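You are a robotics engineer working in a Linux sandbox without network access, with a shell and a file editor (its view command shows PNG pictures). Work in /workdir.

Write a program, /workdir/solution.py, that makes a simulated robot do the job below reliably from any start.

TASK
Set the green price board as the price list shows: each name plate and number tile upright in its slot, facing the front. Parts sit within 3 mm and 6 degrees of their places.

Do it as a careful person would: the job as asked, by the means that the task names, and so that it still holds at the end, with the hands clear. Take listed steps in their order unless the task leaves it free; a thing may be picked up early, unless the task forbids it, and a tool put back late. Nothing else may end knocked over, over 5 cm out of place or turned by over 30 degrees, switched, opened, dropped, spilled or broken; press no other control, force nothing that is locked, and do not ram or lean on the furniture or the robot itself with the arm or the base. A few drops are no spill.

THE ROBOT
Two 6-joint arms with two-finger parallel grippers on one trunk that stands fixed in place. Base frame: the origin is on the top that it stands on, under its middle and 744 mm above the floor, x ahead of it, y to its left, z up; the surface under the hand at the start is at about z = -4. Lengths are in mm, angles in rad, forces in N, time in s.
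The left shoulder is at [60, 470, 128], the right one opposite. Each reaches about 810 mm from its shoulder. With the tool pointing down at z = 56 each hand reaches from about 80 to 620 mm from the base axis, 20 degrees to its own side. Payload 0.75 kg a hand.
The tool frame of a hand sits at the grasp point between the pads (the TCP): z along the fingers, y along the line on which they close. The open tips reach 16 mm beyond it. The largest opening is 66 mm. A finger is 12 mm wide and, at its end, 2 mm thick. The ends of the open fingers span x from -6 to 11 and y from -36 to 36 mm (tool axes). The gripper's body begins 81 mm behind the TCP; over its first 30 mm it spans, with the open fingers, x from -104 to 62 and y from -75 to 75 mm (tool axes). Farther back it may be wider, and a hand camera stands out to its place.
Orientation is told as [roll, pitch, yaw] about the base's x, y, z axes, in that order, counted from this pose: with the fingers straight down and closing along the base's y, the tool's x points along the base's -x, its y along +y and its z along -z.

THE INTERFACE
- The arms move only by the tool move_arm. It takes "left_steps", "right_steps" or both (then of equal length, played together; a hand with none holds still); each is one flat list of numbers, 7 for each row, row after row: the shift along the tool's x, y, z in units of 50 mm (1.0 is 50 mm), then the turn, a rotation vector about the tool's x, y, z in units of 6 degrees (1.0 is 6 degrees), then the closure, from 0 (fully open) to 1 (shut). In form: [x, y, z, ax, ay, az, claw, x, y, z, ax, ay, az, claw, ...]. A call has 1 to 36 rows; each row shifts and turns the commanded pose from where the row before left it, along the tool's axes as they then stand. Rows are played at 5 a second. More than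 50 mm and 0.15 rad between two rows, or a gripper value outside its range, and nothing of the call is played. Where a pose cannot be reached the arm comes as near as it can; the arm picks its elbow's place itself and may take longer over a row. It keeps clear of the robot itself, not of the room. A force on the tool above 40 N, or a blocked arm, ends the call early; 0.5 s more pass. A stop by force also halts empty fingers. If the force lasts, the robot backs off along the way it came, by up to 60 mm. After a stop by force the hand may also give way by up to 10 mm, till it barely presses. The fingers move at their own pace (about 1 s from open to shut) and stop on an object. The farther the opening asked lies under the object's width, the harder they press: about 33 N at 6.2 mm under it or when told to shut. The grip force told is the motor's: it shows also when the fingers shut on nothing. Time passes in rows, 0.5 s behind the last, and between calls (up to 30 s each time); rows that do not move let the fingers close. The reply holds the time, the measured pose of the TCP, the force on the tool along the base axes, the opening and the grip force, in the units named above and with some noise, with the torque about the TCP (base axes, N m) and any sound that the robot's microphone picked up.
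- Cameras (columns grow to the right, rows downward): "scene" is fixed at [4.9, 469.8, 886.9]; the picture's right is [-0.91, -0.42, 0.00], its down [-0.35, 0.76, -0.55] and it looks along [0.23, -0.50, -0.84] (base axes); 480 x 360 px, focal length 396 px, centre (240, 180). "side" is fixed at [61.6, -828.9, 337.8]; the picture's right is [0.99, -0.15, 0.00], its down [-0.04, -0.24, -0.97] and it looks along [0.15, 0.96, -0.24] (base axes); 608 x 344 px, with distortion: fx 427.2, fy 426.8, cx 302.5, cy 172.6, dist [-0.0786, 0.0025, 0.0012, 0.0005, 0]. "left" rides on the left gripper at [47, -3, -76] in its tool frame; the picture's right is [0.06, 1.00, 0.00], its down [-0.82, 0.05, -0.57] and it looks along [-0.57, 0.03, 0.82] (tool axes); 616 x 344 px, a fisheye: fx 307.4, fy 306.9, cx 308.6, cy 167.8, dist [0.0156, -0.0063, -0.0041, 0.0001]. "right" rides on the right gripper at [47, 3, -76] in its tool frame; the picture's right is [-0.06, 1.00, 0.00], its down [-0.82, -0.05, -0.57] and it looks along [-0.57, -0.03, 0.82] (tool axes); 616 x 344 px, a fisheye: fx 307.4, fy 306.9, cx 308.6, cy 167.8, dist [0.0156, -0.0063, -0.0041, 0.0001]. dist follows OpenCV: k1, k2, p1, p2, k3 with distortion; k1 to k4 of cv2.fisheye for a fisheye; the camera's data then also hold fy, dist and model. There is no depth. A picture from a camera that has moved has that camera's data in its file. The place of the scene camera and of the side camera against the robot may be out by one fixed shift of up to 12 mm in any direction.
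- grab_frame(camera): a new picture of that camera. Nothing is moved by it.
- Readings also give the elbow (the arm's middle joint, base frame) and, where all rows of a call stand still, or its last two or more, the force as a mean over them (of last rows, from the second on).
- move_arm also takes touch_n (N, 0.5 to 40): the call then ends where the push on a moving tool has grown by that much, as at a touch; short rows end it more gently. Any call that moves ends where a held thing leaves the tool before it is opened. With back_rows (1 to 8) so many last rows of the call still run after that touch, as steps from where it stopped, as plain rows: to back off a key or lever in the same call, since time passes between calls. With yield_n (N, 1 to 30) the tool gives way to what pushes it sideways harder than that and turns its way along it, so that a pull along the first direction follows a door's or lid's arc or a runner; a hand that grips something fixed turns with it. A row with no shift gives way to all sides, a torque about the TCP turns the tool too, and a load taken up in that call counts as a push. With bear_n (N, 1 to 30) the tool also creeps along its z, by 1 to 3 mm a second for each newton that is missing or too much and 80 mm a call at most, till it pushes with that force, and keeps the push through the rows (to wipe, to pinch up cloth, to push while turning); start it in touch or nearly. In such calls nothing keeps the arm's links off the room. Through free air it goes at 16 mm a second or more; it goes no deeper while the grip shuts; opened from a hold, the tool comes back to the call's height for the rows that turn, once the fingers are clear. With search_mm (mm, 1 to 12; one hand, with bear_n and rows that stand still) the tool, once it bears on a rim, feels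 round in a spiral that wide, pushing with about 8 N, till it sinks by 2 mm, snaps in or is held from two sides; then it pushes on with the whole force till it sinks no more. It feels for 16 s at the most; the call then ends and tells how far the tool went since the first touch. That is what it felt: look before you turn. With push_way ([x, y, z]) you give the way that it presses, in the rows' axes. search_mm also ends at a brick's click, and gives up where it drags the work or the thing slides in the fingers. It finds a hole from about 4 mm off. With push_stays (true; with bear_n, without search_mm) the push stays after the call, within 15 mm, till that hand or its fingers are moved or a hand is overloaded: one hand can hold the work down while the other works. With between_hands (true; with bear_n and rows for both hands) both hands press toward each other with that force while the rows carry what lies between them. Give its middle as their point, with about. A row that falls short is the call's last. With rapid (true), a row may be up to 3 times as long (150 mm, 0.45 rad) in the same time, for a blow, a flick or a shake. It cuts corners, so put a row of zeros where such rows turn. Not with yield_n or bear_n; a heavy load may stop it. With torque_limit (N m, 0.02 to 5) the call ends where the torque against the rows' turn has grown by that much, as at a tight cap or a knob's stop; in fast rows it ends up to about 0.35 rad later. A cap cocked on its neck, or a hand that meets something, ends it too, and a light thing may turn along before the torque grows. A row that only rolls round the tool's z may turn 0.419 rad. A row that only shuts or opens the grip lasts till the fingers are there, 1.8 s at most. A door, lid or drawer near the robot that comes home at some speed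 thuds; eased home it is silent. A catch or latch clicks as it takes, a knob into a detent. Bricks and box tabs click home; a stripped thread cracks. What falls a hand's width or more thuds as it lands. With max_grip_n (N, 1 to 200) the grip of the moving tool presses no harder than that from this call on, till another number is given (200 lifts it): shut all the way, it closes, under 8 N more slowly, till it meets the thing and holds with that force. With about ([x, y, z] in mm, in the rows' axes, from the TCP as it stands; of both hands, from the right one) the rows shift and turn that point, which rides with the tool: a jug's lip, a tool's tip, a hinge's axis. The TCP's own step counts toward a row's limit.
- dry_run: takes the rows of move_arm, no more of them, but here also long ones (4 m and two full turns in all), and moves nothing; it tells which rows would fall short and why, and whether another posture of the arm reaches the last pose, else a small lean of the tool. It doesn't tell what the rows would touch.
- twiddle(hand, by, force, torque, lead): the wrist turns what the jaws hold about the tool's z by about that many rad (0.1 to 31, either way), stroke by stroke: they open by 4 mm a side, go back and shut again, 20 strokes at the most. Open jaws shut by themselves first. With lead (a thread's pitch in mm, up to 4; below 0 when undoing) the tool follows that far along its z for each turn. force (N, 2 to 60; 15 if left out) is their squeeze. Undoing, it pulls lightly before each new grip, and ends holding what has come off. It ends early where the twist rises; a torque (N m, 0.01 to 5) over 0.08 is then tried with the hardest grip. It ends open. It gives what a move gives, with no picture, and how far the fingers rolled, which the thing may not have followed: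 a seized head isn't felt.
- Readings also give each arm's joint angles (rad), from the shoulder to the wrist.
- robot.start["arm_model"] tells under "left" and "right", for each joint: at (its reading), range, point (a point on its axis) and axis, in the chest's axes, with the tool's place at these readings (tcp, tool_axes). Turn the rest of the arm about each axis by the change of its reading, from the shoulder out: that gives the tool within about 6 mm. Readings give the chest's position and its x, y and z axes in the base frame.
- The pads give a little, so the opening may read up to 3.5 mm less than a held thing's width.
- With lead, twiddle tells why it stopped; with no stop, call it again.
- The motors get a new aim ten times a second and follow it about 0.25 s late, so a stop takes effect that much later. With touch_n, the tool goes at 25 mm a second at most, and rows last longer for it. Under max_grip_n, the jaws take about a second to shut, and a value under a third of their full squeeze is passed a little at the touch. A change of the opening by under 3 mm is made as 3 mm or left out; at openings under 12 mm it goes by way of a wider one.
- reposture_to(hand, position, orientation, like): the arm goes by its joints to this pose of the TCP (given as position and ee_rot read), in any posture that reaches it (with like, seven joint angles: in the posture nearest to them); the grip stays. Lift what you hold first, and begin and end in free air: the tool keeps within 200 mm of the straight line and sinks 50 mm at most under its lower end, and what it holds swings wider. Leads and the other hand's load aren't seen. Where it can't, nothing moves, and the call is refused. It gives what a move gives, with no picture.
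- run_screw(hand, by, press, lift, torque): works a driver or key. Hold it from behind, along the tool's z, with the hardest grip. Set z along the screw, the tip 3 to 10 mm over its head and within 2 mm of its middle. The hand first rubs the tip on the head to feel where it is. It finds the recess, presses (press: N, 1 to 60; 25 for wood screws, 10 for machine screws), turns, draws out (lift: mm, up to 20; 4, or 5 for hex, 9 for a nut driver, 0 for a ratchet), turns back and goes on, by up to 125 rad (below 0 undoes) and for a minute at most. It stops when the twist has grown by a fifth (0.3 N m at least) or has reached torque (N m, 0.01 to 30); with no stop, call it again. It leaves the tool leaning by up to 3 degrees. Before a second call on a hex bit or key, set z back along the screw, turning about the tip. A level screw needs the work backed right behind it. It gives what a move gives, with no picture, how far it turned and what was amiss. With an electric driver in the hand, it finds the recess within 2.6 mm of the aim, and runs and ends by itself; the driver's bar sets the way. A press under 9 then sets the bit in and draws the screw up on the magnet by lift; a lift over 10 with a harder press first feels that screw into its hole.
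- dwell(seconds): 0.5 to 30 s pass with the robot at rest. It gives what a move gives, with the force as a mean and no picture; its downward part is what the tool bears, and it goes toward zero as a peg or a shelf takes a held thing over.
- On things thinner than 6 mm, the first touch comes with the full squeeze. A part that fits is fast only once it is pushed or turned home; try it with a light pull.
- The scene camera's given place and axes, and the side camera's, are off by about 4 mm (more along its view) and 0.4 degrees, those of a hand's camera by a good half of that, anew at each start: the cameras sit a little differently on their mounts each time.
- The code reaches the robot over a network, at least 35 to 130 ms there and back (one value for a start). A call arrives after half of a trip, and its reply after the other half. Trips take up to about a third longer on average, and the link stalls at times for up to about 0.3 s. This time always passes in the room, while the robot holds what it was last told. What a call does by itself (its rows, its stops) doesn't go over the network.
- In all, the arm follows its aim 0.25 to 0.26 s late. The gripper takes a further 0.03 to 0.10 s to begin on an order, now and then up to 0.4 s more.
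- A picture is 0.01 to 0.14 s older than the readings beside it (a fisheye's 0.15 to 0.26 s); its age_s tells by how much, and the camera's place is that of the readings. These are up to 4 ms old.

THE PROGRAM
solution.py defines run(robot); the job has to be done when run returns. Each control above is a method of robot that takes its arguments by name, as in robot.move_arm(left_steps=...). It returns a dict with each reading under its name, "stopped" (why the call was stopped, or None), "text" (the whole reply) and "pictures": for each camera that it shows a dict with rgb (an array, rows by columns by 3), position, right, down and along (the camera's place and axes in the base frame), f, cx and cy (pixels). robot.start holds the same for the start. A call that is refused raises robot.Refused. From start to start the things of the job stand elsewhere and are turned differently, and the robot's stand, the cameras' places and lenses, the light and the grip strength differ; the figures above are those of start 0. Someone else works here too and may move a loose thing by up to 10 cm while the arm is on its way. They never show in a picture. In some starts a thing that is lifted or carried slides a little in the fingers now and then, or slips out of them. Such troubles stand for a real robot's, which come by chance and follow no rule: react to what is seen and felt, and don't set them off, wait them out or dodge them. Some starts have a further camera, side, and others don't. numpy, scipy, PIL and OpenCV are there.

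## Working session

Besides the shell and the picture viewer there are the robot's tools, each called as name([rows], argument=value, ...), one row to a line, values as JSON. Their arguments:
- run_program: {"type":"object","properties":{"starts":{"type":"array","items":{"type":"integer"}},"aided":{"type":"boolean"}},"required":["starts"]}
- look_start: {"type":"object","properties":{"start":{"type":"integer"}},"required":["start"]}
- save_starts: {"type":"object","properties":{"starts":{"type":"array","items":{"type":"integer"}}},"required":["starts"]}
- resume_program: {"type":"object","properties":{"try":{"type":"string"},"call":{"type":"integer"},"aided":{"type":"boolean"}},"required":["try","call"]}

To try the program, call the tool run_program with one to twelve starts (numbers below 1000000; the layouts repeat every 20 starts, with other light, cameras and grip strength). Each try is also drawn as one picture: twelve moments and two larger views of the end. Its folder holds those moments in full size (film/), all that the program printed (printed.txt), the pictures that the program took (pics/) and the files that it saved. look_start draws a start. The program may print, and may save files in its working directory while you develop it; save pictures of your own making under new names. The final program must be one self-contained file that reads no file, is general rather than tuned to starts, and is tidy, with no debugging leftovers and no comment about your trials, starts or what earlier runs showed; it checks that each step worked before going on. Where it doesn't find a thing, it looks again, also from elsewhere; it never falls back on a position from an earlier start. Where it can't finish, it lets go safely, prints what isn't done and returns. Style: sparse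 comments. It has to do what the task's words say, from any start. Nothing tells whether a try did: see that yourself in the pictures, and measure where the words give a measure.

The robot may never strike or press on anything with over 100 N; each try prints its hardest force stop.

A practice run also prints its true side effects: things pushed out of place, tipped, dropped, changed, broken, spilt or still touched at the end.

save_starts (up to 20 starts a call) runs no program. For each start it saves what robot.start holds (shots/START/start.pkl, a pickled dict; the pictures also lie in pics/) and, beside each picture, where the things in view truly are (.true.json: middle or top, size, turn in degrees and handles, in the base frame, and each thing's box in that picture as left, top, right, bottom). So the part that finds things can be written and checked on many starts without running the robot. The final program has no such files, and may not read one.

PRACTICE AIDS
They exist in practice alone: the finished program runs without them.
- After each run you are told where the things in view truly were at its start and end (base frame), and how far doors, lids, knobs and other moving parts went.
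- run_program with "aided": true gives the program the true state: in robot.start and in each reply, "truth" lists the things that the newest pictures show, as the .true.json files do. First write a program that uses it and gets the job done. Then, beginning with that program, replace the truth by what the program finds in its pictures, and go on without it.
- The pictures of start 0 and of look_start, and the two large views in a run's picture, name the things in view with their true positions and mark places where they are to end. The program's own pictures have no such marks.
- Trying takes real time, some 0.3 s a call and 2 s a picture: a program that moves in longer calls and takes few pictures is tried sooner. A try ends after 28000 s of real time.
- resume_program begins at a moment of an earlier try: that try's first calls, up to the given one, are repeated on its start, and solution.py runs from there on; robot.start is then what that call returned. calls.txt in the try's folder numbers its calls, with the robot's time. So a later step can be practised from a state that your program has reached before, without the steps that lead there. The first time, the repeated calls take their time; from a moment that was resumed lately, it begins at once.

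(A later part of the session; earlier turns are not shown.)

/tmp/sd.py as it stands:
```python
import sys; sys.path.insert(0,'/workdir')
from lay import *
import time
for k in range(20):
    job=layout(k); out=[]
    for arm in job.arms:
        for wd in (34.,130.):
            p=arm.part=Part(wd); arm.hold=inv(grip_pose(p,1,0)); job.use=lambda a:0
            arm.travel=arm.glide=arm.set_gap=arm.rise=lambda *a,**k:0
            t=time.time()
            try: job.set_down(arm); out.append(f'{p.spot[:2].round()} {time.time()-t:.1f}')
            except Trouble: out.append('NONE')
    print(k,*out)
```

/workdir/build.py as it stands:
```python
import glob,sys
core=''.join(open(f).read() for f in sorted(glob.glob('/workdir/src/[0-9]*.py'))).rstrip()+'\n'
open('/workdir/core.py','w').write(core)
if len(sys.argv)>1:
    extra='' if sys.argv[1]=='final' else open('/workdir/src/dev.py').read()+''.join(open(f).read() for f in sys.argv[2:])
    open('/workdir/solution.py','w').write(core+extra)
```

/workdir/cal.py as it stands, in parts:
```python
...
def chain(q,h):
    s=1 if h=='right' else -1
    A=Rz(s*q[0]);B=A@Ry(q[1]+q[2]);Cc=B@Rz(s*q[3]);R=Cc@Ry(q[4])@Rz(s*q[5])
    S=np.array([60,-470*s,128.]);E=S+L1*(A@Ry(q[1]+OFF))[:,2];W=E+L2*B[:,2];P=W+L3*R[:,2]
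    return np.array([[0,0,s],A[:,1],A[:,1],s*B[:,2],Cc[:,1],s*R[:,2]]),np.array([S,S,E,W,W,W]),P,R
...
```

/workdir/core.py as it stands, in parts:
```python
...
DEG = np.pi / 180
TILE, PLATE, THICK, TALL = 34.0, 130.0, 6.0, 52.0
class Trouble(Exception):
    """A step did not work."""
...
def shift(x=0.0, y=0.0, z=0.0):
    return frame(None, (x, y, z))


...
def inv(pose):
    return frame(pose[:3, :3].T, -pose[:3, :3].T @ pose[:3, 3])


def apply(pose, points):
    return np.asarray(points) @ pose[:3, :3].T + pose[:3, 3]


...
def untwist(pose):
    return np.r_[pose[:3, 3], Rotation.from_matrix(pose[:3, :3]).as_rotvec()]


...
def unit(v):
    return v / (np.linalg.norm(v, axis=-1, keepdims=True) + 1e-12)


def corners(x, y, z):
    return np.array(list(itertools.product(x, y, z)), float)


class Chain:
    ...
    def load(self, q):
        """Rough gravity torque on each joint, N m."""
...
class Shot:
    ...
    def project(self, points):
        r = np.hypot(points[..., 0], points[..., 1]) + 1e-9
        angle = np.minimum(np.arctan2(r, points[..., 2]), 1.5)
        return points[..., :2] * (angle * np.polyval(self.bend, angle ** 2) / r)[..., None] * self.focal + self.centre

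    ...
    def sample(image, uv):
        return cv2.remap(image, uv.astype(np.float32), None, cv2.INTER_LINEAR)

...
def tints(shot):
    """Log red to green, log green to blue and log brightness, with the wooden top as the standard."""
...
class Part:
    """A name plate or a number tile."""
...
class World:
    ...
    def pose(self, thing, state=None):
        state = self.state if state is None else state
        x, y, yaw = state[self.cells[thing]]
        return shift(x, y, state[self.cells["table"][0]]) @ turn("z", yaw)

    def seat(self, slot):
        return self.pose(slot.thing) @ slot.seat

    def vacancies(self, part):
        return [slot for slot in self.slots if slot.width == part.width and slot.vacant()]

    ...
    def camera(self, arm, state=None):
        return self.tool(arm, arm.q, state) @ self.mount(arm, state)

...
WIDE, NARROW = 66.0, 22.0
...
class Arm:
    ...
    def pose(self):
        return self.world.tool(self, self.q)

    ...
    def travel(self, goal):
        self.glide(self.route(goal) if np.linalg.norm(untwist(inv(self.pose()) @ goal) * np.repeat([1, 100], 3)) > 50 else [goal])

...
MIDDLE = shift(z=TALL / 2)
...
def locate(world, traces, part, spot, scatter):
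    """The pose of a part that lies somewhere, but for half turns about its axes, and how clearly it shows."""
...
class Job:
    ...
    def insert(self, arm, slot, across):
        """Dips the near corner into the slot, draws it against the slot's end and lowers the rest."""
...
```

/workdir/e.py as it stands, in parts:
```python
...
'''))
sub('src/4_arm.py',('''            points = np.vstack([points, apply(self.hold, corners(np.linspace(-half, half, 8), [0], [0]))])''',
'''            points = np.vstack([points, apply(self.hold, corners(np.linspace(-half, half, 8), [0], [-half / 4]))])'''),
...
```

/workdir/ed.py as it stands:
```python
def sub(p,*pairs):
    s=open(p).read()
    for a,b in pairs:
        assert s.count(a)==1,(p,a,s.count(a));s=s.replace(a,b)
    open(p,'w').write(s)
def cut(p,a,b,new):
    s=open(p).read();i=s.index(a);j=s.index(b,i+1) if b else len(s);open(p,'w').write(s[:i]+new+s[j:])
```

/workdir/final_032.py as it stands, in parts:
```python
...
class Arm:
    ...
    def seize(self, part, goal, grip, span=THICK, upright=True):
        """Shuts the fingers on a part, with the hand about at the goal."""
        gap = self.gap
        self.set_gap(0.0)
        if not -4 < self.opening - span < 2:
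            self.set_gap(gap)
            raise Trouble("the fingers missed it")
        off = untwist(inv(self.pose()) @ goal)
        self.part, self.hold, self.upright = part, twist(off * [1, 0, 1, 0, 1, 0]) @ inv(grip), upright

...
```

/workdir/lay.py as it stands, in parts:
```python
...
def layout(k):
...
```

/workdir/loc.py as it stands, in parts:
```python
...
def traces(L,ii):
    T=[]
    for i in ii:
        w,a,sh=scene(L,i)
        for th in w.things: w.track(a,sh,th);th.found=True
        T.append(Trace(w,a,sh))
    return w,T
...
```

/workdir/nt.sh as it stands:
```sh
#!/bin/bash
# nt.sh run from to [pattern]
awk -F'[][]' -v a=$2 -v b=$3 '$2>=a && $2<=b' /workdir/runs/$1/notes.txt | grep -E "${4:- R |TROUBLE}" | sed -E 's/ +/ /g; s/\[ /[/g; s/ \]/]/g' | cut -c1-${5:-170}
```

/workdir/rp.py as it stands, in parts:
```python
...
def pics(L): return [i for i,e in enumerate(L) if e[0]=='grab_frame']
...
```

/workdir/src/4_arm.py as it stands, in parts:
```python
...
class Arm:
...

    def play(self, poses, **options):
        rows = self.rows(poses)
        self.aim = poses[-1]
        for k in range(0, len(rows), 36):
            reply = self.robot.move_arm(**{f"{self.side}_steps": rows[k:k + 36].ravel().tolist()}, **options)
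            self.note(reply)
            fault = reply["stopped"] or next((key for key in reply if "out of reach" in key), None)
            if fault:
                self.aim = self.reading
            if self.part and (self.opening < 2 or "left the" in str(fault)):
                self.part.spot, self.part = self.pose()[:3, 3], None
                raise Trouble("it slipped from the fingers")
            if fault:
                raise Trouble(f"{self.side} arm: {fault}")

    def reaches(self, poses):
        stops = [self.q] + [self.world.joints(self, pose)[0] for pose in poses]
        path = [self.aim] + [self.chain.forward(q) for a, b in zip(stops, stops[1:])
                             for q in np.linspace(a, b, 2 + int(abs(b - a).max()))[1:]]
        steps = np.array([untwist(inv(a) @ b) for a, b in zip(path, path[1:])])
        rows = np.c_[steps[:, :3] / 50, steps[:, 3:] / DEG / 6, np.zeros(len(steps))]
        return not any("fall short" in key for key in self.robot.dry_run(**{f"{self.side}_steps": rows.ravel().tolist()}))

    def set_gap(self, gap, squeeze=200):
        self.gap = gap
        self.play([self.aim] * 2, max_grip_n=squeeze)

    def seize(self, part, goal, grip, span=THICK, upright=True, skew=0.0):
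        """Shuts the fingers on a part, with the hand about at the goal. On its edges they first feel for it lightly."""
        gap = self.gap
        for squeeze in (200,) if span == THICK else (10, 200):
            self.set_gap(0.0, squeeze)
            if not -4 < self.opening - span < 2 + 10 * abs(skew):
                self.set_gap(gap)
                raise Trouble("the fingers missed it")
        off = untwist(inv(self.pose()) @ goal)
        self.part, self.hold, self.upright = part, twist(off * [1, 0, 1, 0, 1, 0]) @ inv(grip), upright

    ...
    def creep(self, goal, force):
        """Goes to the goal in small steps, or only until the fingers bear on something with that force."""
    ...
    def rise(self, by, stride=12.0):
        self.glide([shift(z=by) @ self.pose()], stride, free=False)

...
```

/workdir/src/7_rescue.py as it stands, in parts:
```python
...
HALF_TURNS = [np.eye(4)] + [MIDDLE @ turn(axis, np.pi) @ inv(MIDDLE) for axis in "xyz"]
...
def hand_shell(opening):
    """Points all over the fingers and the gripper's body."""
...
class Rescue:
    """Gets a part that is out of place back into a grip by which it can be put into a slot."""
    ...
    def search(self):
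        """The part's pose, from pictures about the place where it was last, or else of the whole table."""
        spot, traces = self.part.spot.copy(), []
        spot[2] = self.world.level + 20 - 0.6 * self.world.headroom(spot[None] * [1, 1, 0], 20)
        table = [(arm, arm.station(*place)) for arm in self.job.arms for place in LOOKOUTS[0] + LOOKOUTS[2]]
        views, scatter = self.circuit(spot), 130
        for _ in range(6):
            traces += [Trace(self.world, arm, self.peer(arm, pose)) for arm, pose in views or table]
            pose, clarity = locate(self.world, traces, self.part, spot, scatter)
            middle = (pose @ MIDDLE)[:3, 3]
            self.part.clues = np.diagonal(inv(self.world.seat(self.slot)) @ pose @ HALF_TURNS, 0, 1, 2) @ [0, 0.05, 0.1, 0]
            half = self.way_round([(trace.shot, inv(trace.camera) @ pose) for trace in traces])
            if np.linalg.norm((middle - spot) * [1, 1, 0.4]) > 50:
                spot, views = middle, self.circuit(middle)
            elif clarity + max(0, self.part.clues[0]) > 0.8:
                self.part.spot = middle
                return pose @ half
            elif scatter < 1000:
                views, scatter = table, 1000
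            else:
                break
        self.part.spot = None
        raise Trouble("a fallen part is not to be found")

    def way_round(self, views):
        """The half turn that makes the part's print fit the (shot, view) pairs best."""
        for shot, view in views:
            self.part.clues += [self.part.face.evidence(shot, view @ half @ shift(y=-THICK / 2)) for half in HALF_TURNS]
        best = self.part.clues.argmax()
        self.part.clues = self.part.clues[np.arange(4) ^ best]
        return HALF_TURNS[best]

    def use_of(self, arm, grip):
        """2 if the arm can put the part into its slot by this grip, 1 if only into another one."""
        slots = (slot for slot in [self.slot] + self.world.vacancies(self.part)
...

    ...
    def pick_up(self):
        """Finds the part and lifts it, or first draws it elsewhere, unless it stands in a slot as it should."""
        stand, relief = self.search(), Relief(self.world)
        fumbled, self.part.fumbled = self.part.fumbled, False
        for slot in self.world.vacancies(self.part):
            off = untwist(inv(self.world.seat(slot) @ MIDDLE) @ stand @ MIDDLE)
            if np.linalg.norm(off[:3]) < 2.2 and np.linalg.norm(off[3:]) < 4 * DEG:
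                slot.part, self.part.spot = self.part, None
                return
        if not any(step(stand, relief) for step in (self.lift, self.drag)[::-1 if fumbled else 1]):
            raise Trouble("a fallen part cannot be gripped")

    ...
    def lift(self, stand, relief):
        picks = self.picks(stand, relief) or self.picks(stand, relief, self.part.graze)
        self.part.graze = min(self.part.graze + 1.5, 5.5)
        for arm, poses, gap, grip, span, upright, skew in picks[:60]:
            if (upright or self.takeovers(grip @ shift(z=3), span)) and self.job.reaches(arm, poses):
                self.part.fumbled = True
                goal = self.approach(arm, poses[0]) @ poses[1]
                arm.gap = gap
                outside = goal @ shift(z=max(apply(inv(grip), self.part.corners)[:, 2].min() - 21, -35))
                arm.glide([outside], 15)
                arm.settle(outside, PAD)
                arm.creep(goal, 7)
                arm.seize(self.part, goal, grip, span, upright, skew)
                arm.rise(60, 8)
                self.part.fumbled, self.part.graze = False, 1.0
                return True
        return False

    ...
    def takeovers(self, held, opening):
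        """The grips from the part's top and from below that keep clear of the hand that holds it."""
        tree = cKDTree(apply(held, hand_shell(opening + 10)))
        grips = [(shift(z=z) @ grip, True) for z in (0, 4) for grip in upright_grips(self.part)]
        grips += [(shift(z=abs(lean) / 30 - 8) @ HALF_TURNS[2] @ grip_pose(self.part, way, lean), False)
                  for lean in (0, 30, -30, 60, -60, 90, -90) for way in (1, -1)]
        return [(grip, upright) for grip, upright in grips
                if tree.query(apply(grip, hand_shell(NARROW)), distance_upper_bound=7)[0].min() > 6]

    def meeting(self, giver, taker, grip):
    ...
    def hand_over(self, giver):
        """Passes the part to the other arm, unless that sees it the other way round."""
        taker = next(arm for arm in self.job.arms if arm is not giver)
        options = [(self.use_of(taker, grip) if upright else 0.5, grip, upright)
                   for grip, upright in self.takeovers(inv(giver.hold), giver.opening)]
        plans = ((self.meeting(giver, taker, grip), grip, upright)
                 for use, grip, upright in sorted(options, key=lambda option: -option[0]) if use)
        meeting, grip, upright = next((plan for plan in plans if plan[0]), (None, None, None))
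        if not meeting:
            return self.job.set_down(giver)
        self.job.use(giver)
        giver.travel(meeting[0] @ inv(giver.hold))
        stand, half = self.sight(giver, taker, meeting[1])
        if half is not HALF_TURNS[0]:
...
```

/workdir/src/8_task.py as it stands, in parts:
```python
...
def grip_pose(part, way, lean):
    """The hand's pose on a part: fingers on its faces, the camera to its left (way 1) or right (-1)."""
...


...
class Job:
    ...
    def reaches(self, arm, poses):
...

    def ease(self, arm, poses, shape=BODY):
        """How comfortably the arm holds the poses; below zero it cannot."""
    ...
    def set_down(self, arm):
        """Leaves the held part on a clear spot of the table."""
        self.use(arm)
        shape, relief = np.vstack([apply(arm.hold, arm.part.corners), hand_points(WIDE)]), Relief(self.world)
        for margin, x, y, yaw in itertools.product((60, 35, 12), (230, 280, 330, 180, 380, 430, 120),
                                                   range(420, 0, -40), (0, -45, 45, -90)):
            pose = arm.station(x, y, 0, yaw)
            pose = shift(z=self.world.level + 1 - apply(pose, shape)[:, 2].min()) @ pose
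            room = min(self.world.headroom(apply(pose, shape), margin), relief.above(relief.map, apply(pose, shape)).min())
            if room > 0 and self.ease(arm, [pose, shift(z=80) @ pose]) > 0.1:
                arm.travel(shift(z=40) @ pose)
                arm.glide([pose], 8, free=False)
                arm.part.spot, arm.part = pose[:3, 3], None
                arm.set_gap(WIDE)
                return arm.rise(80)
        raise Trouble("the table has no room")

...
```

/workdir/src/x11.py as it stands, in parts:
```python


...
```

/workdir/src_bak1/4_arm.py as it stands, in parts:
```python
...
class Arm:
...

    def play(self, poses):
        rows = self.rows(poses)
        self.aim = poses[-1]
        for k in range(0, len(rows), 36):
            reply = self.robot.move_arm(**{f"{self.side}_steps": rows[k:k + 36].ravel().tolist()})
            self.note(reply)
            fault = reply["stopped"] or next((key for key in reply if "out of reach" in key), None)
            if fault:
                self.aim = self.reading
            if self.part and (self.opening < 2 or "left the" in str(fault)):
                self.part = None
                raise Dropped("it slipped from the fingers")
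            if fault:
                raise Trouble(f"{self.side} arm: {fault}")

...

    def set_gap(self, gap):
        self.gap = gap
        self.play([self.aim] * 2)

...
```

View /workdir/v/m.png

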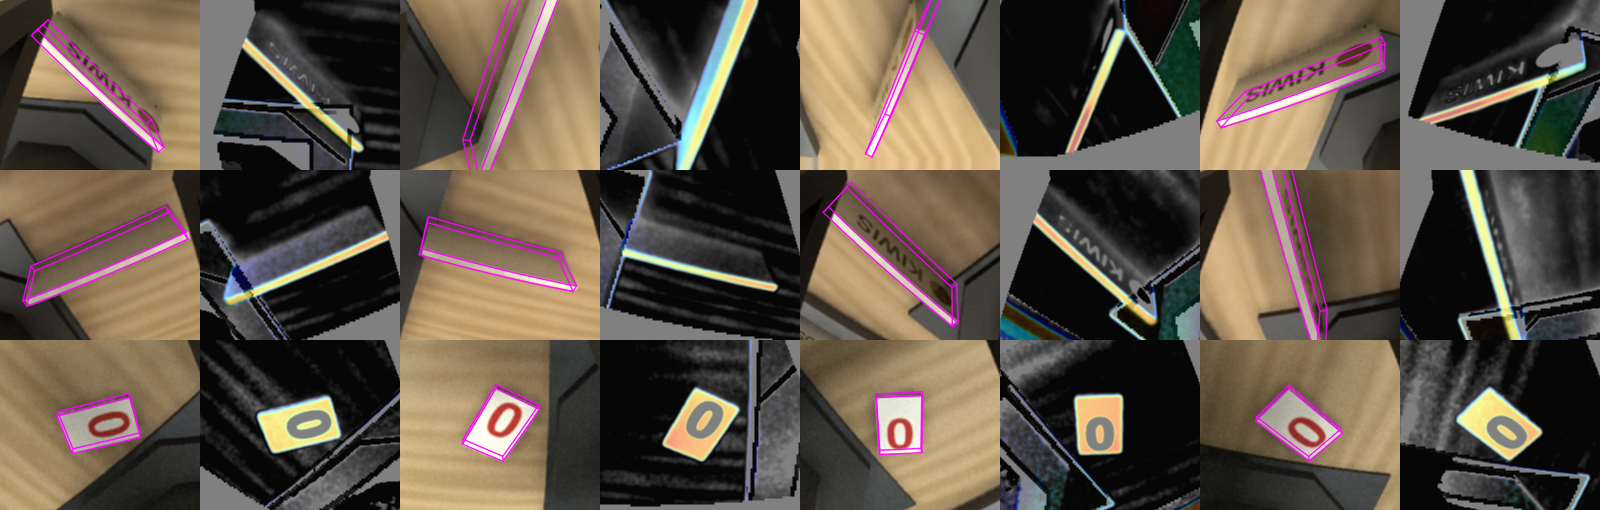

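```bash
cd /workdir && cat > /tmp/e4.py <<'E'
import sys; sys.path.insert(0,'/workdir')
from ed import *
sub('src/4_arm.py',("def play(self, poses, **options):","def play(self, poses):"),
('''.tolist()}, **options)''','''.tolist()})'''),
("def set_gap(self, gap, squeeze=200):","def set_gap(self, gap):"),(", max_grip_n=squeeze)",")"),
(" On its edges they first feel for it lightly.",""),
('''        for squeeze in (200,) if span == THICK else (10, 200):
            self.set_gap(0.0, squeeze)
            if not -4 < self.opening - span < 2 + 10 * abs(skew):
                self.set_gap(gap)
                raise Trouble("the fingers missed it")
''','''        self.set_gap(0.0)
        if not -4 < self.opening - span < 2 + 10 * abs(skew):
            self.set_gap(gap)
            raise Trouble("the fingers missed it")
'''))
sub('src/7_rescue.py',('''                arm.creep(goal, 7)
''','''                # Fingertips that bear on something would dig in as they shut.
                if not np.allclose(arm.creep(goal, 7), goal):
                    arm.rise(0.7)
'''))
E
python3 /tmp/e4.py; python3 build.py; cat > /tmp/cs.py <<'E'
import sys; sys.path.insert(0,'/workdir')
from loc import *
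for run,i,wd in (('035_start78',675,130),('035_start76',386,130),('035_start78',604,34)):
    L=load(run);ii=[j for j in pics(L) if j<=i][-4:]
    w,T=traces(L,ii);spot=np.mean([t.camera[:3,3] for t in T],0);P,s=locate(w,T,Part(wd),spot,130)
    for tr in T:
        warm,yellow,light=tints(tr.shot);colour=np.dstack([(warm+yellow)/.04,(warm-.7*yellow)/.06,light/.25]).astype(np.float32)
        v=inv(tr.camera)@P;side=np.sign(inv(v)[1,3])
        if abs(unit(inv(v@MIDDLE)[:3,3])[1])<.25: continue
        uv=tr.shot.project(apply(v,corners(np.linspace(-.4,.4,20)*wd,[3*side],np.linspace(8,40,8))))[None]
        c=tr.shot.sample(colour,uv)[0];print(np.percentile(c,[20,50,80],axis=0).T.ravel().round(1),np.median(tr.shot.sample(tr.odds,uv)[0],0))
E
python3 /tmp/cs.py; cat dr.py; cat ev.py | head -30
```

```text
[ 8.2 12.8 14.4 -0.1  0.1  0.2 -3.6 -2.1 -1.4] [-0.91 -1.02 -1.05]
[12.6 13.3 16.8 -0.5 -0.3 -0.1 -3.  -1.4 -0.7] [-1.94 -1.94 -1.94]
[11.3 11.5 11.8 -0.2 -0.1 -0.  -1.8 -1.4 -1.1] [-0.66 -1.   -1.  ]
[12.  12.4 12.6 -0.3 -0.2 -0.1 -1.8 -1.4 -1. ] [-1.68 -1.68 -1.68]
[13.1 14.1 15.5 -0.3 -0.1  0.  -3.6 -2.7 -2.1] [-1.38 -1.38 -1.38]
[12.9 13.1 13.4 -0.3 -0.   0.1 -2.3 -1.8 -1.5] [-1.87 -1.87 -1.87]
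[ 7.9  8.6 19.8  0.1  0.5  7.  -2.6 -0.5 -0.1] [1.65 1.91 0.31]
from rp import *
import re
def drops(run):
    L=load(run);out=[];a=None
    for l in open(f'runs/{run}/notes.txt'):
        m=re.match(r'\[(\d+)\] DROP (\S+) \[(.*)\]',l)
        if m: a=int(m[1]),float(m[2]),np.array(m[3].split(),float)
        m=re.match(r'\[(\d+)\] SEEN',l)
        if m and a:
            ii=[i for i in pics(L) if a[0]<i<=int(m[1])]
            first={}
            for e in L[:a[0]-8]:
                for t in e[2].get('truth') or []: first[(t['name'],tuple(np.round(np.array(t['centre'])/3)))]=t
            new=[t for i in ii for t in L[i][2]['truth'] if t['name'].endswith(' tile' if a[1]<50 else 'name plate') and min([np.linalg.norm(np.array(t['centre'])-f['centre']) for f in first.values() if f['name']==t['name']],default=99)>3.5]
            out.append((run,L,ii,a[1],a[2],new[-1] if new else None));a=None
    return out
RUNS=[f.split('/')[-1] for f in sorted(glob.glob('runs/018_*'))]
if __name__=='__main__':
    ims=[]
    for run in RUNS:
        for run,L,ii,wd,spot,t in drops(run):
            print(run,ii,wd,spot,t and {k:t[k] for k in t if k not in('box','foot_top_z','handles')})
            for i in ii:
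                w,a,sh=scene(L,i);c=np.array(t['centre']) if t else spot
                u=sh.project(apply(inv(w.camera(a)),c))
                ims.append(cv2.getRectSubPix(sh.rgb[...,::-1].astype(np.uint8),(200,170),tuple(map(float,u))))
    mont(ims[:48],8,'v/m.png');mont(ims[48:],8,'v/m2.png')
"""ev.py RUN CALL SLOT ...: rectified faces of a seated part in the last 4 pictures"""
from loc import *
ims=[]
for run,i,k in zip(*[iter(sys.argv[1:])]*3):
    L=load(run);ii=[j for j in pics(L) if j<=int(i)][-4:];w,T=traces(L,ii);slot=w.slots[int(k)];f=slot_face(slot)
    for t in T:
        for h in (0,1):
            view=inv(t.camera)@w.seat(slot)@HALF_TURNS[h]@shift(y=-3)
            if unit(inv(view@shift(z=26))[:3,3])[1]>-.25: continue
            P=apply(view,f.grid);rgb=t.shot.sample(t.shot.rgb,t.shot.project(P));sh=t.shot.shows(P);ink=np.clip(f.inked(t.shot,view)*400,0,255)
            im=np.vstack([rgb[...,::-1],np.dstack([ink*sh,ink*sh,ink*sh+90*~sh])]).astype(np.uint8)
            ims.append(cv2.copyMakeBorder(im,0,0,0,200-im.shape[1],0))
mont(ims,8,'v/m.png',1)
```

```bash
cd /workdir && grep -n "squeeze\|max_grip\|dig in\|graze" src/[0-9]*.py | cut -c1-170; grep -n "unlike\|strange" src/6_stray.py | cut -c1-190
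```

```text
src/3_world.py:9:        # Once it has fallen: whether the last grip failed, and by how much the fingers may graze other things.
src/3_world.py:10:        self.fumbled, self.graze = False, 1.0
src/6_stray.py:48:    def room(self, poses, opening, graze=1.0):
src/6_stray.py:51:        return sum(self.above(heights, points).min() > -graze for heights in self.wider)
src/7_rescue.py:107:    def picks(self, stand, relief, graze=1.0):
src/7_rescue.py:117:                room = (pose[2, 2] < -0.7 and relief.room([pose @ shift(z=-4)], span + 1, graze)
src/7_rescue.py:118:                        and relief.room([pose @ shift(z=-z) for z in (4, 20, 45)], gap, graze))
src/7_rescue.py:150:        picks = self.picks(stand, relief) or self.picks(stand, relief, self.part.graze)
src/7_rescue.py:151:        self.part.graze = min(self.part.graze + 1.5, 5.5)
src/7_rescue.py:160:                # Fingertips that bear on something would dig in as they shut.
src/7_rescue.py:165:                self.part.fumbled, self.part.graze = False, 1.0
70:        strange = colour - np.clip(colour, cv2.erode(usual, np.ones((5, 5))), cv2.dilate(usual, np.ones((5, 5))))
71:        strange = np.linalg.norm(strange, axis=2) * (colour[..., 1] > -2.5) * (light > -1.5)
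72:        unlike = np.linalg.norm(colour[:, :, None] - np.linspace(*self.USUAL[-2:], 3), axis=3)
79:        self.odds = ((np.clip(strange, 1.3, 4)[..., None] - np.clip(unlike, 1.3, 4)) * usable[..., None]).astype(np.float32)
```

```bash
cd /workdir && cat > /tmp/e5.py <<'E'
import sys; sys.path.insert(0,'/workdir')
from ed import *
sub('src/6_stray.py',('''* usable[..., None]).astype(np.float32)
''','''* usable[..., None]).astype(np.float32)
        # An upright face that is lit by the wooden top looks like a shadow on it.
        self.odds[..., 0] *= (self.odds[..., 0] > 0) | (np.linalg.norm((colour - [12.5, 0, -2.2]) / [2.5, 1.5, 1.4], axis=2) > 1)
'''))
E
python3 /tmp/e5.py; python3 build.py; cat > lo2.py <<'E'
"""lo2.py step: replays every step-th logged search (4 views) and compares with the logged result"""
from loc import *
import re
ev=[]
for d in sorted(glob.glob('runs/03[1345]_*')):
    for l in open(d+'/notes.txt'):
        m=re.match(r'\[(\d+)\] R locate (\S+) \[([^\]]*)\] tilt (\d+).* true (.*) \[([^\]]*)\] tilt (\d+)',l)
        if m: ev.append((d[5:],int(m[1]),float(m[2]),np.array(m[3].split(),float),34 if 'number' in m[5] else 130,int(m[7])))
sel=[e for e in ev if e[2]<.8]+[e for e in ev if e[2]>=.8][::int(sys.argv[1])]
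sel=sorted(sel,key=lambda e:e[:2])[int(sys.argv[2])::2];cur=None;same=0
for run,i,s0,c0,wd,tilt in sel:
    if run!=cur: L=load(run);cur=run
    w,T=traces(L,[j for j in pics(L) if j<=i][-4:]);P,s=locate(w,T,Part(wd),c0+[10,10,0],130);d=np.linalg.norm((P@MIDDLE)[:3,3]-c0)
    if d>2 or s0<.8: print(run,i,wd,s0,'->',round(s,1),'moved',round(d,1),'tilt',round(np.degrees(np.arccos(abs(P[2,2])))),tilt)
    else: same+=1
print('same',same)
E
(OMP_NUM_THREADS=1 python3 lo2.py 4 0 > /tmp/a0.txt 2>&1 &  OMP_NUM_THREADS=1 python3 lo2.py 4 1 > /tmp/a1.txt 2>&1; wait); cat /tmp/a0.txt /tmp/a1.txt
```

```text
031_start72 471 130 0.5 -> 0.5 moved 0.2 tilt 0 0
031_start73 109 34 -0.2 -> -0.1 moved 0.5 tilt 6 0
031_start73 266 34 0.2 -> 0.2 moved 0.0 tilt 2 0
031_start74 327 34 0.5 -> 0.5 moved 0.6 tilt 2 0
033_start69 136 34 0.7 -> 0.7 moved 0.6 tilt 0 0
033_start69 320 130 0.5 -> 0.5 moved 0.5 tilt 0 0
033_start72 296 130 0.6 -> 0.6 moved 0.3 tilt 0 0
033_start73 303 130 0.2 -> 0.2 moved 0.3 tilt 1 0
033_start73 391 130 0.7 -> 0.7 moved 0.3 tilt 1 0
034_start69 418 130 0.5 -> 0.5 moved 0.5 tilt 0 0
034_start69 566 130 0.5 -> 0.5 moved 0.7 tilt 1 0
035_start67 170 34 0.5 -> 0.5 moved 0.3 tilt 1 0
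035_start67 349 34 0.5 -> 1.4 moved 0.5 tilt 1 1
035_start67 465 130 0.3 -> 0.3 moved 0.9 tilt 0 0
035_start71 453 34 0.6 -> 1.5 moved 0.3 tilt 0 0
035_start76 411 130 -0.4 -> 0.1 moved 116.7 tilt 88 0
035_start78 604 34 0.2 -> 1.4 moved 0.6 tilt 1 0
035_start78 700 130 -0.1 -> 0.2 moved 46.1 tilt 69 0
same 18
031_start69 112 34 -0.2 -> -0.2 moved 0.3 tilt 1 0
031_start73 58 34 0.7 -> 1.1 moved 0.5 tilt 1 0
031_start74 241 34 0.5 -> 0.4 moved 0.3 tilt 1 0
033_start69 408 130 0.5 -> 0.5 moved 0.5 tilt 1 0
033_start72 231 130 2.8 -> 2.9 moved 2.5 tilt 22 22
034_start69 141 34 -0.1 -> -0.0 moved 0.4 tilt 1 0
035_start71 122 34 0.7 -> 0.7 moved 0.5 tilt 1 0
035_start71 574 130 0.6 -> 1.2 moved 1.0 tilt 0 0
035_start76 123 34 0.2 -> 0.2 moved 0.1 tilt 1 0
035_start76 386 130 -0.6 -> 0.8 moved 1.4 tilt 0 0
035_start78 675 130 0.1 -> 0.6 moved 4.0 tilt 6 0
same 24
```

```bash
cd /workdir && cat > /tmp/e6.py <<'E'
import sys; sys.path.insert(0,'/workdir')
from ed import *
sub('src/7_rescue.py',("            elif clarity + max(0, self.part.clues[0]) > 0.8:","            elif clarity + max(0, self.part.clues[0]) > (0.2 if self.slot_of(pose @ half) else 0.8):"),
('''        for slot in self.world.vacancies(self.part):
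            off = untwist(inv(self.world.seat(slot) @ MIDDLE) @ stand @ MIDDLE)
            if np.linalg.norm(off[:3]) < 2.2 and np.linalg.norm(off[3:]) < 4 * DEG:
                slot.part, self.part.spot = self.part, None
                return
        if not any(''','''        if slot := self.slot_of(stand):
            slot.part, self.part.spot = self.part, None
        elif not any('''),
('''    def way_round(self, views):''','''    def slot_of(self, stand):
        """The slot in which the part is seated at this pose, if any."""
        for slot in self.world.vacancies(self.part):
            off = untwist(inv(self.world.seat(slot) @ MIDDLE) @ stand @ MIDDLE)
            if np.linalg.norm(off[:3]) < 2.2 and np.linalg.norm(off[3:]) < 4 * DEG:
                return slot
        return None

    def way_round(self, views):'''))
E
python3 /tmp/e6.py; python3 build.py dev src/x9.py src/x11.py; python3 -c "import solution"
```

```text
(no output)
```

run_program(starts=[78,76,70], aided=true)

```text
start 78: the program ran to its end; ended at 1239 s after 529 calls; force stops 0; side effects: none; picture: runs/036_start78/film.png
truly, at the start (base frame, mm): price board middle [370.0, 57.0, 57.0], turned -85.0 degrees; kiwi name plate middle [453.0, 340.0, 60.0], turned -114.0 degrees; number zero tile middle [217.0, -228.0, 30.0], turned -88.0 degrees; number seven tile middle [310.0, -271.0, 50.0], turned -88.0 degrees; number five tile middle [266.0, -318.0, 40.0], turned -88.0 degrees; avocado name plate middle [327.0, 396.0, 30.0], turned -114.0 degrees; number one tile middle [220.0, -320.0, 30.0], turned -88.0 degrees; number four tile middle [264.0, -272.0, 40.0], turned -88.0 degrees; number eight tile middle [312.0, -317.0, 50.0], turned -88.0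 degrees; lime name plate middle [369.0, 377.0, 40.0], turned -114.0 degrees; number zero tile middle [218.0, -274.0, 30.0], turned -88.0 degrees; number five tile middle [267.0, -364.0, 40.0], turned -88.0 degrees; number nine tile middle [313.0, -362.0, 50.0], turned -88.0 degrees; number six tile middle [309.0, -225.0, 50.0], turned -88.0 degrees; number three tile middle [263.0, -226.0, 40.0], turned -88.0 degrees; tile holder middle [265.0, -295.0, 16.0], turned -88.0 degrees
truly, at the end (base frame, mm): price board middle [370.0, 57.0, 57.0], turned -85.0 degrees; kiwi name plate middle [313.0, 138.0, 35.0], turned -85.0 degrees; number zero tile middle [213.0, -228.0, 30.0], turned -88.0 degrees; number seven tile middle [310.0, -271.0, 50.0], turned -88.0 degrees; number five tile middle [427.0, -25.0, 99.0], turned -85.0 degrees; avocado name plate middle [327.0, 396.0, 30.0], turned -114.0 degrees; number one tile middle [373.0, 27.0, 67.0], turned -85.0 degrees; number four tile middle [378.0, -29.0, 67.0], turned -85.0 degrees; number eight tile middle [311.0, -317.0, 50.0], turned -88.0 degrees; lime name plate middle [369.0, 377.0, 40.0], turned -114.0 degrees; number zero tile middle [423.0, 31.0, 99.0], turned -85.0 degrees; number five tile middle [331.0, -75.0, 35.0], turned -85.0 degrees; number nine tile middle [316.0, -363.0, 50.0], turned -88.0 degrees; number six tile middle [308.0, -225.0, 50.0], turned -88.0 degrees; number three tile middle [265.0, -227.0, 40.0], turned -88.0 degrees; number two tile middle [221.0, -367.0, 30.0], turned -87.0 degrees
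calls 530 cpu 104

start 76: the program ran to its end; ended at 1066 s after 444 calls; force stops 0; side effects: none; picture: runs/036_start76/film.png
truly, at the start (base frame, mm): price board middle [313.0, 82.0, 53.0], turned -94.0 degrees; kiwi name plate middle [376.0, 371.0, 56.0], turned -82.0 degrees; number zero tile middle [289.0, -148.0, 26.0], turned -117.0 degrees; number seven tile middle [350.0, -230.0, 46.0], turned -117.0 degrees; number five tile middle [289.0, -250.0, 36.0], turned -117.0 degrees; avocado name plate middle [240.0, 351.0, 26.0], turned -82.0 degrees; number one tile middle [248.0, -230.0, 26.0], turned -117.0 degrees; number four tile middle [309.0, -209.0, 36.0], turned -117.0 degrees; number eight tile middle [330.0, -271.0, 46.0], turned -117.0 degrees; lime name plate middle [285.0, 358.0, 36.0], turned -82.0 degrees; number zero tile middle [268.0, -189.0, 26.0], turned -117.0 degrees; number five tile middle [268.0, -292.0, 36.0], turned -117.0 degrees; number nine tile middle [309.0, -312.0, 46.0], turned -117.0 degrees; number six tile middle [371.0, -189.0, 46.0], turned -117.0 degrees; number three tile middle [330.0, -168.0, 36.0], turned -117.0 degrees; tile holder middle [299.0, -230.0, 12.0], turned -117.0 degrees
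truly, at the end (base frame, mm): price board middle [313.0, 82.0, 53.0], turned -94.0 degrees; kiwi name plate middle [116.0, 302.0, 19.0], turned -90.0 degrees; number zero tile middle [261.0, 55.0, 31.0], turned -94.0 degrees; number seven tile middle [258.0, 0.0, 31.0], turned -94.0 degrees; number five tile middle [289.0, -251.0, 36.0], turned -117.0 degrees; avocado name plate middle [240.0, 351.0, 26.0], turned -82.0 degrees; number one tile middle [311.0, 52.0, 63.0], turned -94.0 degrees; number four tile middle [82.0, 341.0, -4.0], turned 67.0 degrees; number eight tile middle [330.0, -271.0, 46.0], turned -117.0 degrees; lime name plate middle [285.0, 358.0, 36.0], turned -82.0 degrees; number zero tile middle [265.0, -187.0, 26.0], turned -117.0 degrees; number five tile middle [211.0, -420.0, 19.0], turned 180.0 degrees; number nine tile middle [309.0, -312.0, 46.0], turned -117.0 degrees; lemon name plate middle [331.0, 364.0, 46.0], turned -82.0 degrees; number three tile middle [327.0, -167.0, 36.0], turned -117.0 degrees; number six tile middle [371.0, -189.0, 46.0], turned -117.0 degrees
368 advance [6] left arm: left hand out of reach, approached as far as the arm can
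370 advance [6] left arm: left hand out of reach, approached as far as the arm can
372 advance [6] left arm: left hand out of reach, approached as far as the arm can
374 advance [6] left arm: left hand out of reach, approached as far as the arm can
376 advance [6] left arm: left hand out of reach, approached as far as the arm can
378 advance [6] left arm: left hand out of reach, approached as far as the arm can
380 advance [6] left arm: left hand out of reach, approached as far as the arm can
382 set_down [] left arm: left hand out of reach, approached as far as the arm can
FAILED 382
395 advance [10] a hand is full
395 advance [10] a hand is full
395 advance [10] a hand is full
395 advance [10] a hand is full
395 advance [10] a hand is full
395 advance [10] a hand is full
395 advance [10] a hand is full
395 advance [10] a hand is full
398 set_down [] left arm: left hand out of reach, approached as far as the arm can
FAILED 398
445 advance [0] a fallen part is not to be found
FAILED 445
calls 445 cpu 123

start 70: the program ran to its end; ended at 1020 s after 469 calls; force stops 0; side effects: none; picture: runs/036_start70/film.png
truly, at the start (base frame, mm): price board middle [311.0, 38.0, 57.0], turned -92.0 degrees; kiwi name plate middle [400.0, 376.0, 60.0], turned -65.0 degrees; number zero tile middle [318.0, -240.0, 30.0], turned -88.0 degrees; number seven tile middle [412.0, -282.0, 50.0], turned -88.0 degrees; number five tile middle [367.0, -330.0, 40.0], turned -88.0 degrees; avocado name plate middle [275.0, 316.0, 30.0], turned -65.0 degrees; number one tile middle [322.0, -331.0, 30.0], turned -88.0 degrees; number four tile middle [366.0, -284.0, 40.0], turned -88.0 degrees; number eight tile middle [413.0, -328.0, 50.0], turned -88.0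 degrees; lime name plate middle [317.0, 336.0, 40.0], turned -65.0 degrees; number zero tile middle [320.0, -286.0, 30.0], turned -88.0 degrees; number five tile middle [369.0, -376.0, 40.0], turned -88.0 degrees; number nine tile middle [415.0, -374.0, 50.0], turned -88.0 degrees; price list middle [575.0, 88.0, 130.0], turned -101.0 degrees; number three tile middle [364.0, -238.0, 40.0], turned -88.0 degrees; number six tile middle [410.0, -236.0, 50.0], turned -88.0 degrees
truly, at the end (base frame, mm): price board middle [311.0, 38.0, 57.0], turned -92.0 degrees; kiwi name plate middle [264.0, 126.0, 35.0], turned -92.0 degrees; number zero tile middle [260.0, 10.0, 35.0], turned -92.0 degrees; number seven tile middle [258.0, -47.0, 35.0], turned -92.0 degrees; number five tile middle [358.0, -50.0, 99.0], turned -92.0 degrees; avocado name plate middle [275.0, 316.0, 30.0], turned -65.0 degrees; number one tile middle [322.0, -332.0, 30.0], turned -88.0 degrees; number four tile middle [366.0, -284.0, 40.0], turned -88.0 degrees; number eight tile middle [307.0, -90.0, 67.0], turned -92.0 degrees; lime name plate middle [317.0, 336.0, 40.0], turned -65.0 degrees; number zero tile middle [360.0, 6.0, 99.0], turned -92.0 degrees; number five tile middle [369.0, -376.0, 40.0], turned -88.0 degrees; number nine tile middle [415.0, -374.0, 50.0], turned -88.0 degrees; number two tile middle [323.0, -377.0, 30.0], turned -88.0 degrees; number three tile middle [364.0, -238.0, 40.0], turned -88.0 degrees; number six tile middle [410.0, -236.0, 50.0], turned -88.0 degrees
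calls 470 cpu 104
```

```bash
cd /workdir && ./nt.sh 036_start76 255 366 " R |TROUBLE" 150 | tail -22; ./nt.sh 036_start76 356 372 "glide|move_arm" 260; ./nt.sh 036_start76 398 445 " R |TROUBLE" 150; grep -h "seize.*o[35][0-9]" runs/036_*/notes.txt | sed -E 's/ +/ /g' | cut -c1-100
```

```text
[286] seize R right o4.8 True pad [1.9 -0. 30.5] F[-2.8 -3.4 0.3]
[289] R DROP 0.08729381973278767
[297] R locate 6.3 [303.1 -200.4 24.4] tilt 91 yaw -100 up[-0. -1. -0.] true number four [-4.1 0.4 -0.4] tilt 90 yaw -100.0
[297] way_round R [0. -3.9 -0. -3.8] False
[297] picks R 0 
[297] picks R 0 
[309] creep R miss [-0.1 -1.5 -7.3] F[-0.2 0.3 7.3]
[311] drag R True to [293.1 -217.7 24.4]
[319] R locate 6.3 [296.3 -213.8 23.8] tilt 91 yaw 80 up[0. -1. -0.] true number four [-4.3 0.8 0.2] tilt 90 yaw -100.0
[319] way_round R [0. -3.7 -0. -3.6] False
[319] picks R 0 
[319] picks R 0 
[328] creep R miss [-0.1 -0.6 -8.8] F[-0.4 -0.1 7.]
[330] drag R True to [286.3 -231.1 23.8]
[338] R locate 6.0 [294.9 -217.2 23.7] tilt 90 yaw 82 up[0. -1. -0.] true number four [-3.9 0.2 0.3] tilt 90 yaw -100.0
[338] way_round R [0. -3.7 -0. -3.5] False
[338] picks R 0 
[338] picks R 4 right span 52.0 upright False pad [-3. 0. 26.] z [0. 0. -1.] gap 59.0
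[352] creep R miss [0.3 -1.3 -3.8] F[-4.8 -0.9 10.7]
[353] seize R right o50.9 False pad [-1.6 3.3 26.] F[2. -1.6 10.3]
[359] sight R off [-0. 0. -0. 0. -0. 0.] [320.7 -2.8 306.9] tilt 134 yaw 55 up[0.5 0.5 -0.7] true number four [-3.7 0.8 0.1] tilt 45 yaw -123.0
[362] seize R left o5.1 False pad [-2.2 0. 17.4] F[1.8 1.1 3.6]
[357] glide left to [354.3 188.9 294.8] miss [-0.7 -0.5 -1.1] F[0.5 0.2 1.8] o65.9
[358] glide left to [354.3 78.9 294.8] miss [-0.6 -0.5 0.1] F[-2.9 2. -0.7] o65.9
[360] glide left to [349.5 54.5 357.] miss [1.5 0.5 -0.3] F[-5.1 3.3 -4.1] o21.8
[361] glide left to [315. 4.4 322.4] miss [0. 0.7 -1.] F[1.3 -1. 2.6] o21.8
[364] glide right to [359.5 -66. 345.9] miss [-0.2 0.7 1.2] F[-6.5 -3.6 -3.2] o64.6
[365] glide right to [300. -520. 290.] miss [-1.8 0.7 -1.1] F[1. 0.4 1.1] o64.6
[366] glide left to [120. 340. 59.] miss [1.1 2.7 -4.7] F[0.2 2. 9.8] o4.8
[367] move_arm ["left hand out of reach, approached as far as the arm can: row 8 (row 8: the arm would meet the robot's body; short by 5.0 mm and 0.0 rad)"]
[368] glide left to [120. 340. 59.] miss [1.2 -4.2 3.] F[0.9 0.5 0.4] o4.8
[369] move_arm ["left hand out of reach, approached as far as the arm can: row 5 (row 5: the arm would meet the robot's body; short by 3.0 mm and 0.0 rad)"]
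[370] glide left to [120. 340. 59.] miss [1.4 -2.1 5.2] F[0.7 -0.4 0.1] o4.8
[371] move_arm ["left hand out of reach, approached as far as the arm can: row 6 (row 6: the arm would meet the robot's body; short by 4.0 mm and 0.0 rad)"]
[372] glide left to [120. 340. 59.] miss [0.8 -0.8 1.2] F[-0.6 -0.3 -0.2] o4.8
[405] seize R left o4.8 True pad [-41.6 0. 34.5] F[1. -0.1 1.7]
[410] R DROP set down
[419] R locate 0.4 [102.7 307. 23.6] tilt 134 yaw -71 up[0.3 0.6 -0.7] true kiwi name pl [13.3 -5. -4.6] tilt 0 yaw -90.0
[419] way_round R [0. -1.4 -0.1 -0.7] False
[444] R locate 0.6 [108.2 305.6 21.8] tilt 29 yaw -78 up[0.3 -0.4 0.9] true kiwi name pl [7.8 -3.6 -2.8] tilt 0 yaw -90.0
[444] way_round R [0. -1.6 -0.1 -0.9] False
[444] attempt TROUBLE advance [0] a fallen part is not to be found
[444] attempt TROUBLE advance [0] a part is lost
[444] attempt TROUBLE advance [0] a part is lost
[444] attempt TROUBLE advance [0] a part is lost
[444] attempt TROUBLE advance [0] a part is lost
[444] attempt TROUBLE advance [0] a part is lost
[444] attempt TROUBLE advance [0] a part is lost
[444] attempt TROUBLE advance [0] a part is lost
[444] R END False [273. 171. 31.1] tilt 0 yaw -94 up[0. 0. 1.] true avocado name [-33. 180. -5.1] tilt 0 yaw -82.0
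[282] seize R right o33.1 False pad [ 0. 3.4 26.4] F[ 1.2 -5. 14.8]
[78] seize R right o33.0 False pad [ 0. 6.1 27.6] F[2.9 4.6 0. ]
[229] seize R right o32.6 False pad [-0. -0.2 26. ] F[-0.5 0.6 4.6]
[353] seize R right o50.9 False pad [-1.6 3.3 26. ] F[ 2. -1.6 10.3]
[72] seize R right o32.9 False pad [-0. -1. 46.3] F[-3.9 -3.9 18.6]
[230] seize R right o50.8 False pad [12.6 0.4 26. ] F[0.2 0.3 3.7]
[329] seize R right o51.1 False pad [ 0.9 -1.1 26. ] F[2.2 3.2 5.7]
```

```bash
cd /workdir && cat > /tmp/e7.py <<'E'
import sys; sys.path.insert(0,'/workdir')
from ed import *
sub('src/7_rescue.py',
('''from below that keep clear of the hand that holds it."""''','''from below that keep clear of the hand that holds it, and by how much."""'''),
('''        return [(grip, upright) for grip, upright in grips
                if tree.query(apply(grip, hand_shell(NARROW)), distance_upper_bound=7)[0].min() > 6]
''','''        rooms = [tree.query(apply(grip, hand_shell(NARROW)), distance_upper_bound=7)[0].min() for grip, _ in grips]
        return [(*grip, room) for grip, room in zip(grips, rooms) if room > 3]
'''),
('''        options = [(self.use_of(taker, grip) if upright else 0.5, grip, upright)
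                   for grip, upright in self.takeovers(inv(giver.hold), giver.opening)]
''','''        options = [((self.use_of(taker, grip) if upright else 0.5) * (1 if room > 6 else room / 30), grip, upright)
                   for grip, upright, room in self.takeovers(inv(giver.hold), giver.opening)]
'''),
("self.takeovers(grip @ shift(z=3), span)","self.takeovers(grip @ shift(z=5), span)"))
sub('src/8_task.py',("(230, 280, 330, 180, 380, 430, 120),\n                                                   range(420, 0, -40), (0, -45, 45, -90)):","range(130, 440, 50), range(20, 440, 40), (0, -45, 45, -90)):"),
("""            if room > 0 and self.ease(arm, [pose, shift(z=80) @ pose]) > 0.1:
                arm.travel(shift(z=40) @ pose)
""","""            poses, reach = [shift(z=40) @ pose, pose], np.linalg.norm(pose[:2, 3] - arm.chain.shoulder[:2])
            if room > 0 and min(reach, np.hypot(x, y) + 80) > 230 and self.ease(arm, poses) > 0.1 and arm.reaches(poses):
                arm.travel(poses[0])
"""))
E
python3 /tmp/e7.py; python3 build.py; sed -i 's/arm.travel=arm.glide/arm.reaches=lambda p:1; arm.travel=arm.glide/' /tmp/sd.py; python3 /tmp/sd.py | sed -E 's/ +/ /g'; cat > /tmp/tk.py <<'E'
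import sys; sys.path.insert(0,'/workdir')
from lay import *
job=layout(16)
for wd in (34.,130.):
    p=Part(wd); r=Rescue(job,p,job.slots[6 if wd<50 else 4])
    for lean in (0,30,-30,60,-60,90,-90):
        g=shift(z=abs(lean)/30-8)@HALF_TURNS[2]@grip_pose(p,1,lean)
        print(wd,lean,[(sum(u for _,u,c in T),sum(u and c>6 for _,u,c in T)) for T in (r.takeovers(shift(z=e)@g,5.0) for e in (0,2.5,4))])
E
python3 /tmp/tk.py | sed 's/np.int64//g'
```

```text
0 [130. 100.] 0.0 [130. 140.] 0.0 [ 130. -100.] 0.0 [ 130. -140.] 0.0
1 [130. 140.] 0.0 [130. 180.] 0.0 [ 330. -340.] 0.2 [ 330. -340.] 0.2
2 [130. 100.] 0.0 [130. 100.] 0.0 [ 130. -180.] 0.0 [ 130. -140.] 0.0
3 [130. 100.] 0.2 [130. 140.] 0.2 [ 130. -140.] 0.0 [ 130. -140.] 0.0
4 [130. 100.] 0.2 [130. 140.] 0.2 [ 130. -100.] 0.0 [ 130. -140.] 0.0
5 [130. 100.] 0.0 [130. 140.] 0.0 [ 130. -100.] 0.0 [ 130. -140.] 0.0
6 [130. 100.] 0.0 [130. 100.] 0.0 [ 130. -100.] 0.0 [ 130. -100.] 0.0
7 [130. 100.] 0.0 [130. 140.] 0.0 [ 130. -100.] 0.0 [ 130. -140.] 0.0
8 [330. 420.] 0.2 [330. 420.] 0.2 [ 130. -100.] 0.0 [ 130. -140.] 0.0
9 [130. 100.] 0.4 [130. 140.] 0.4 [ 130. -100.] 0.0 [ 130. -180.] 0.0
10 [130. 100.] 0.0 [130. 140.] 0.0 [ 130. -100.] 0.0 [ 130. -140.] 0.0
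11 [130. 100.] 0.0 [130. 100.] 0.0 [ 130. -100.] 0.0 [ 130. -100.] 0.0
12 [130. 100.] 0.0 [130. 100.] 0.0 [ 130. -100.] 0.0 [ 130. -100.] 0.0
13 [130. 100.] 0.0 [130. 140.] 0.0 [ 330. -260.] 0.1 [ 330. -380.] 0.2
14 [130. 100.] 0.0 [130. 140.] 0.0 [ 130. -100.] 0.0 [ 130. -140.] 0.0
15 [130. 100.] 0.0 [130. 140.] 0.2 [ 130. -100.] 0.0 [ 430. -340.] 0.2
16 [130. 100.] 0.0 [130. 140.] 0.0 [ 130. -100.] 0.0 [ 130. -140.] 0.0
17 [130. 100.] 0.0 [130. 140.] 0.0 [ 130. -100.] 0.0 [ 430. -260.] 0.2
18 [130. 100.] 0.0 [130. 100.] 0.0 [ 130. -100.] 0.0 [ 130. -100.] 0.0
19 [130. 100.] 0.0 [130. 100.] 0.0 [ 130. -100.] 0.0 [ 130. -140.] 0.0
34.0 0 [(52, (52)), (52, (38)), (52, (28))]
34.0 30 [(52, (43)), (46, (23)), (38, (17))]
34.0 -30 [(52, (39)), (44, (20)), (35, (13))]
34.0 60 [(51, (26)), (34, (16)), (25, (0))]
34.0 -60 [(44, (23)), (25, (5)), (20, (0))]
34.0 90 [(39, (21)), (23, (2)), (14, (0))]
34.0 -90 [(18, (5)), (10, (0)), (0, 0)]
130.0 0 [(52, (52)), (52, (52)), (52, (52))]
130.0 30 [(52, (52)), (52, (52)), (52, (52))]
130.0 -30 [(52, (52)), (52, (52)), (52, (50))]
130.0 60 [(52, (52)), (52, (52)), (52, (48))]
130.0 -60 [(51, (49)), (49, (47)), (50, (41))]
130.0 90 [(52, (50)), (51, (46)), (51, (40))]
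130.0 -90 [(14, (14)), (14, (8)), (13, (7))]
```

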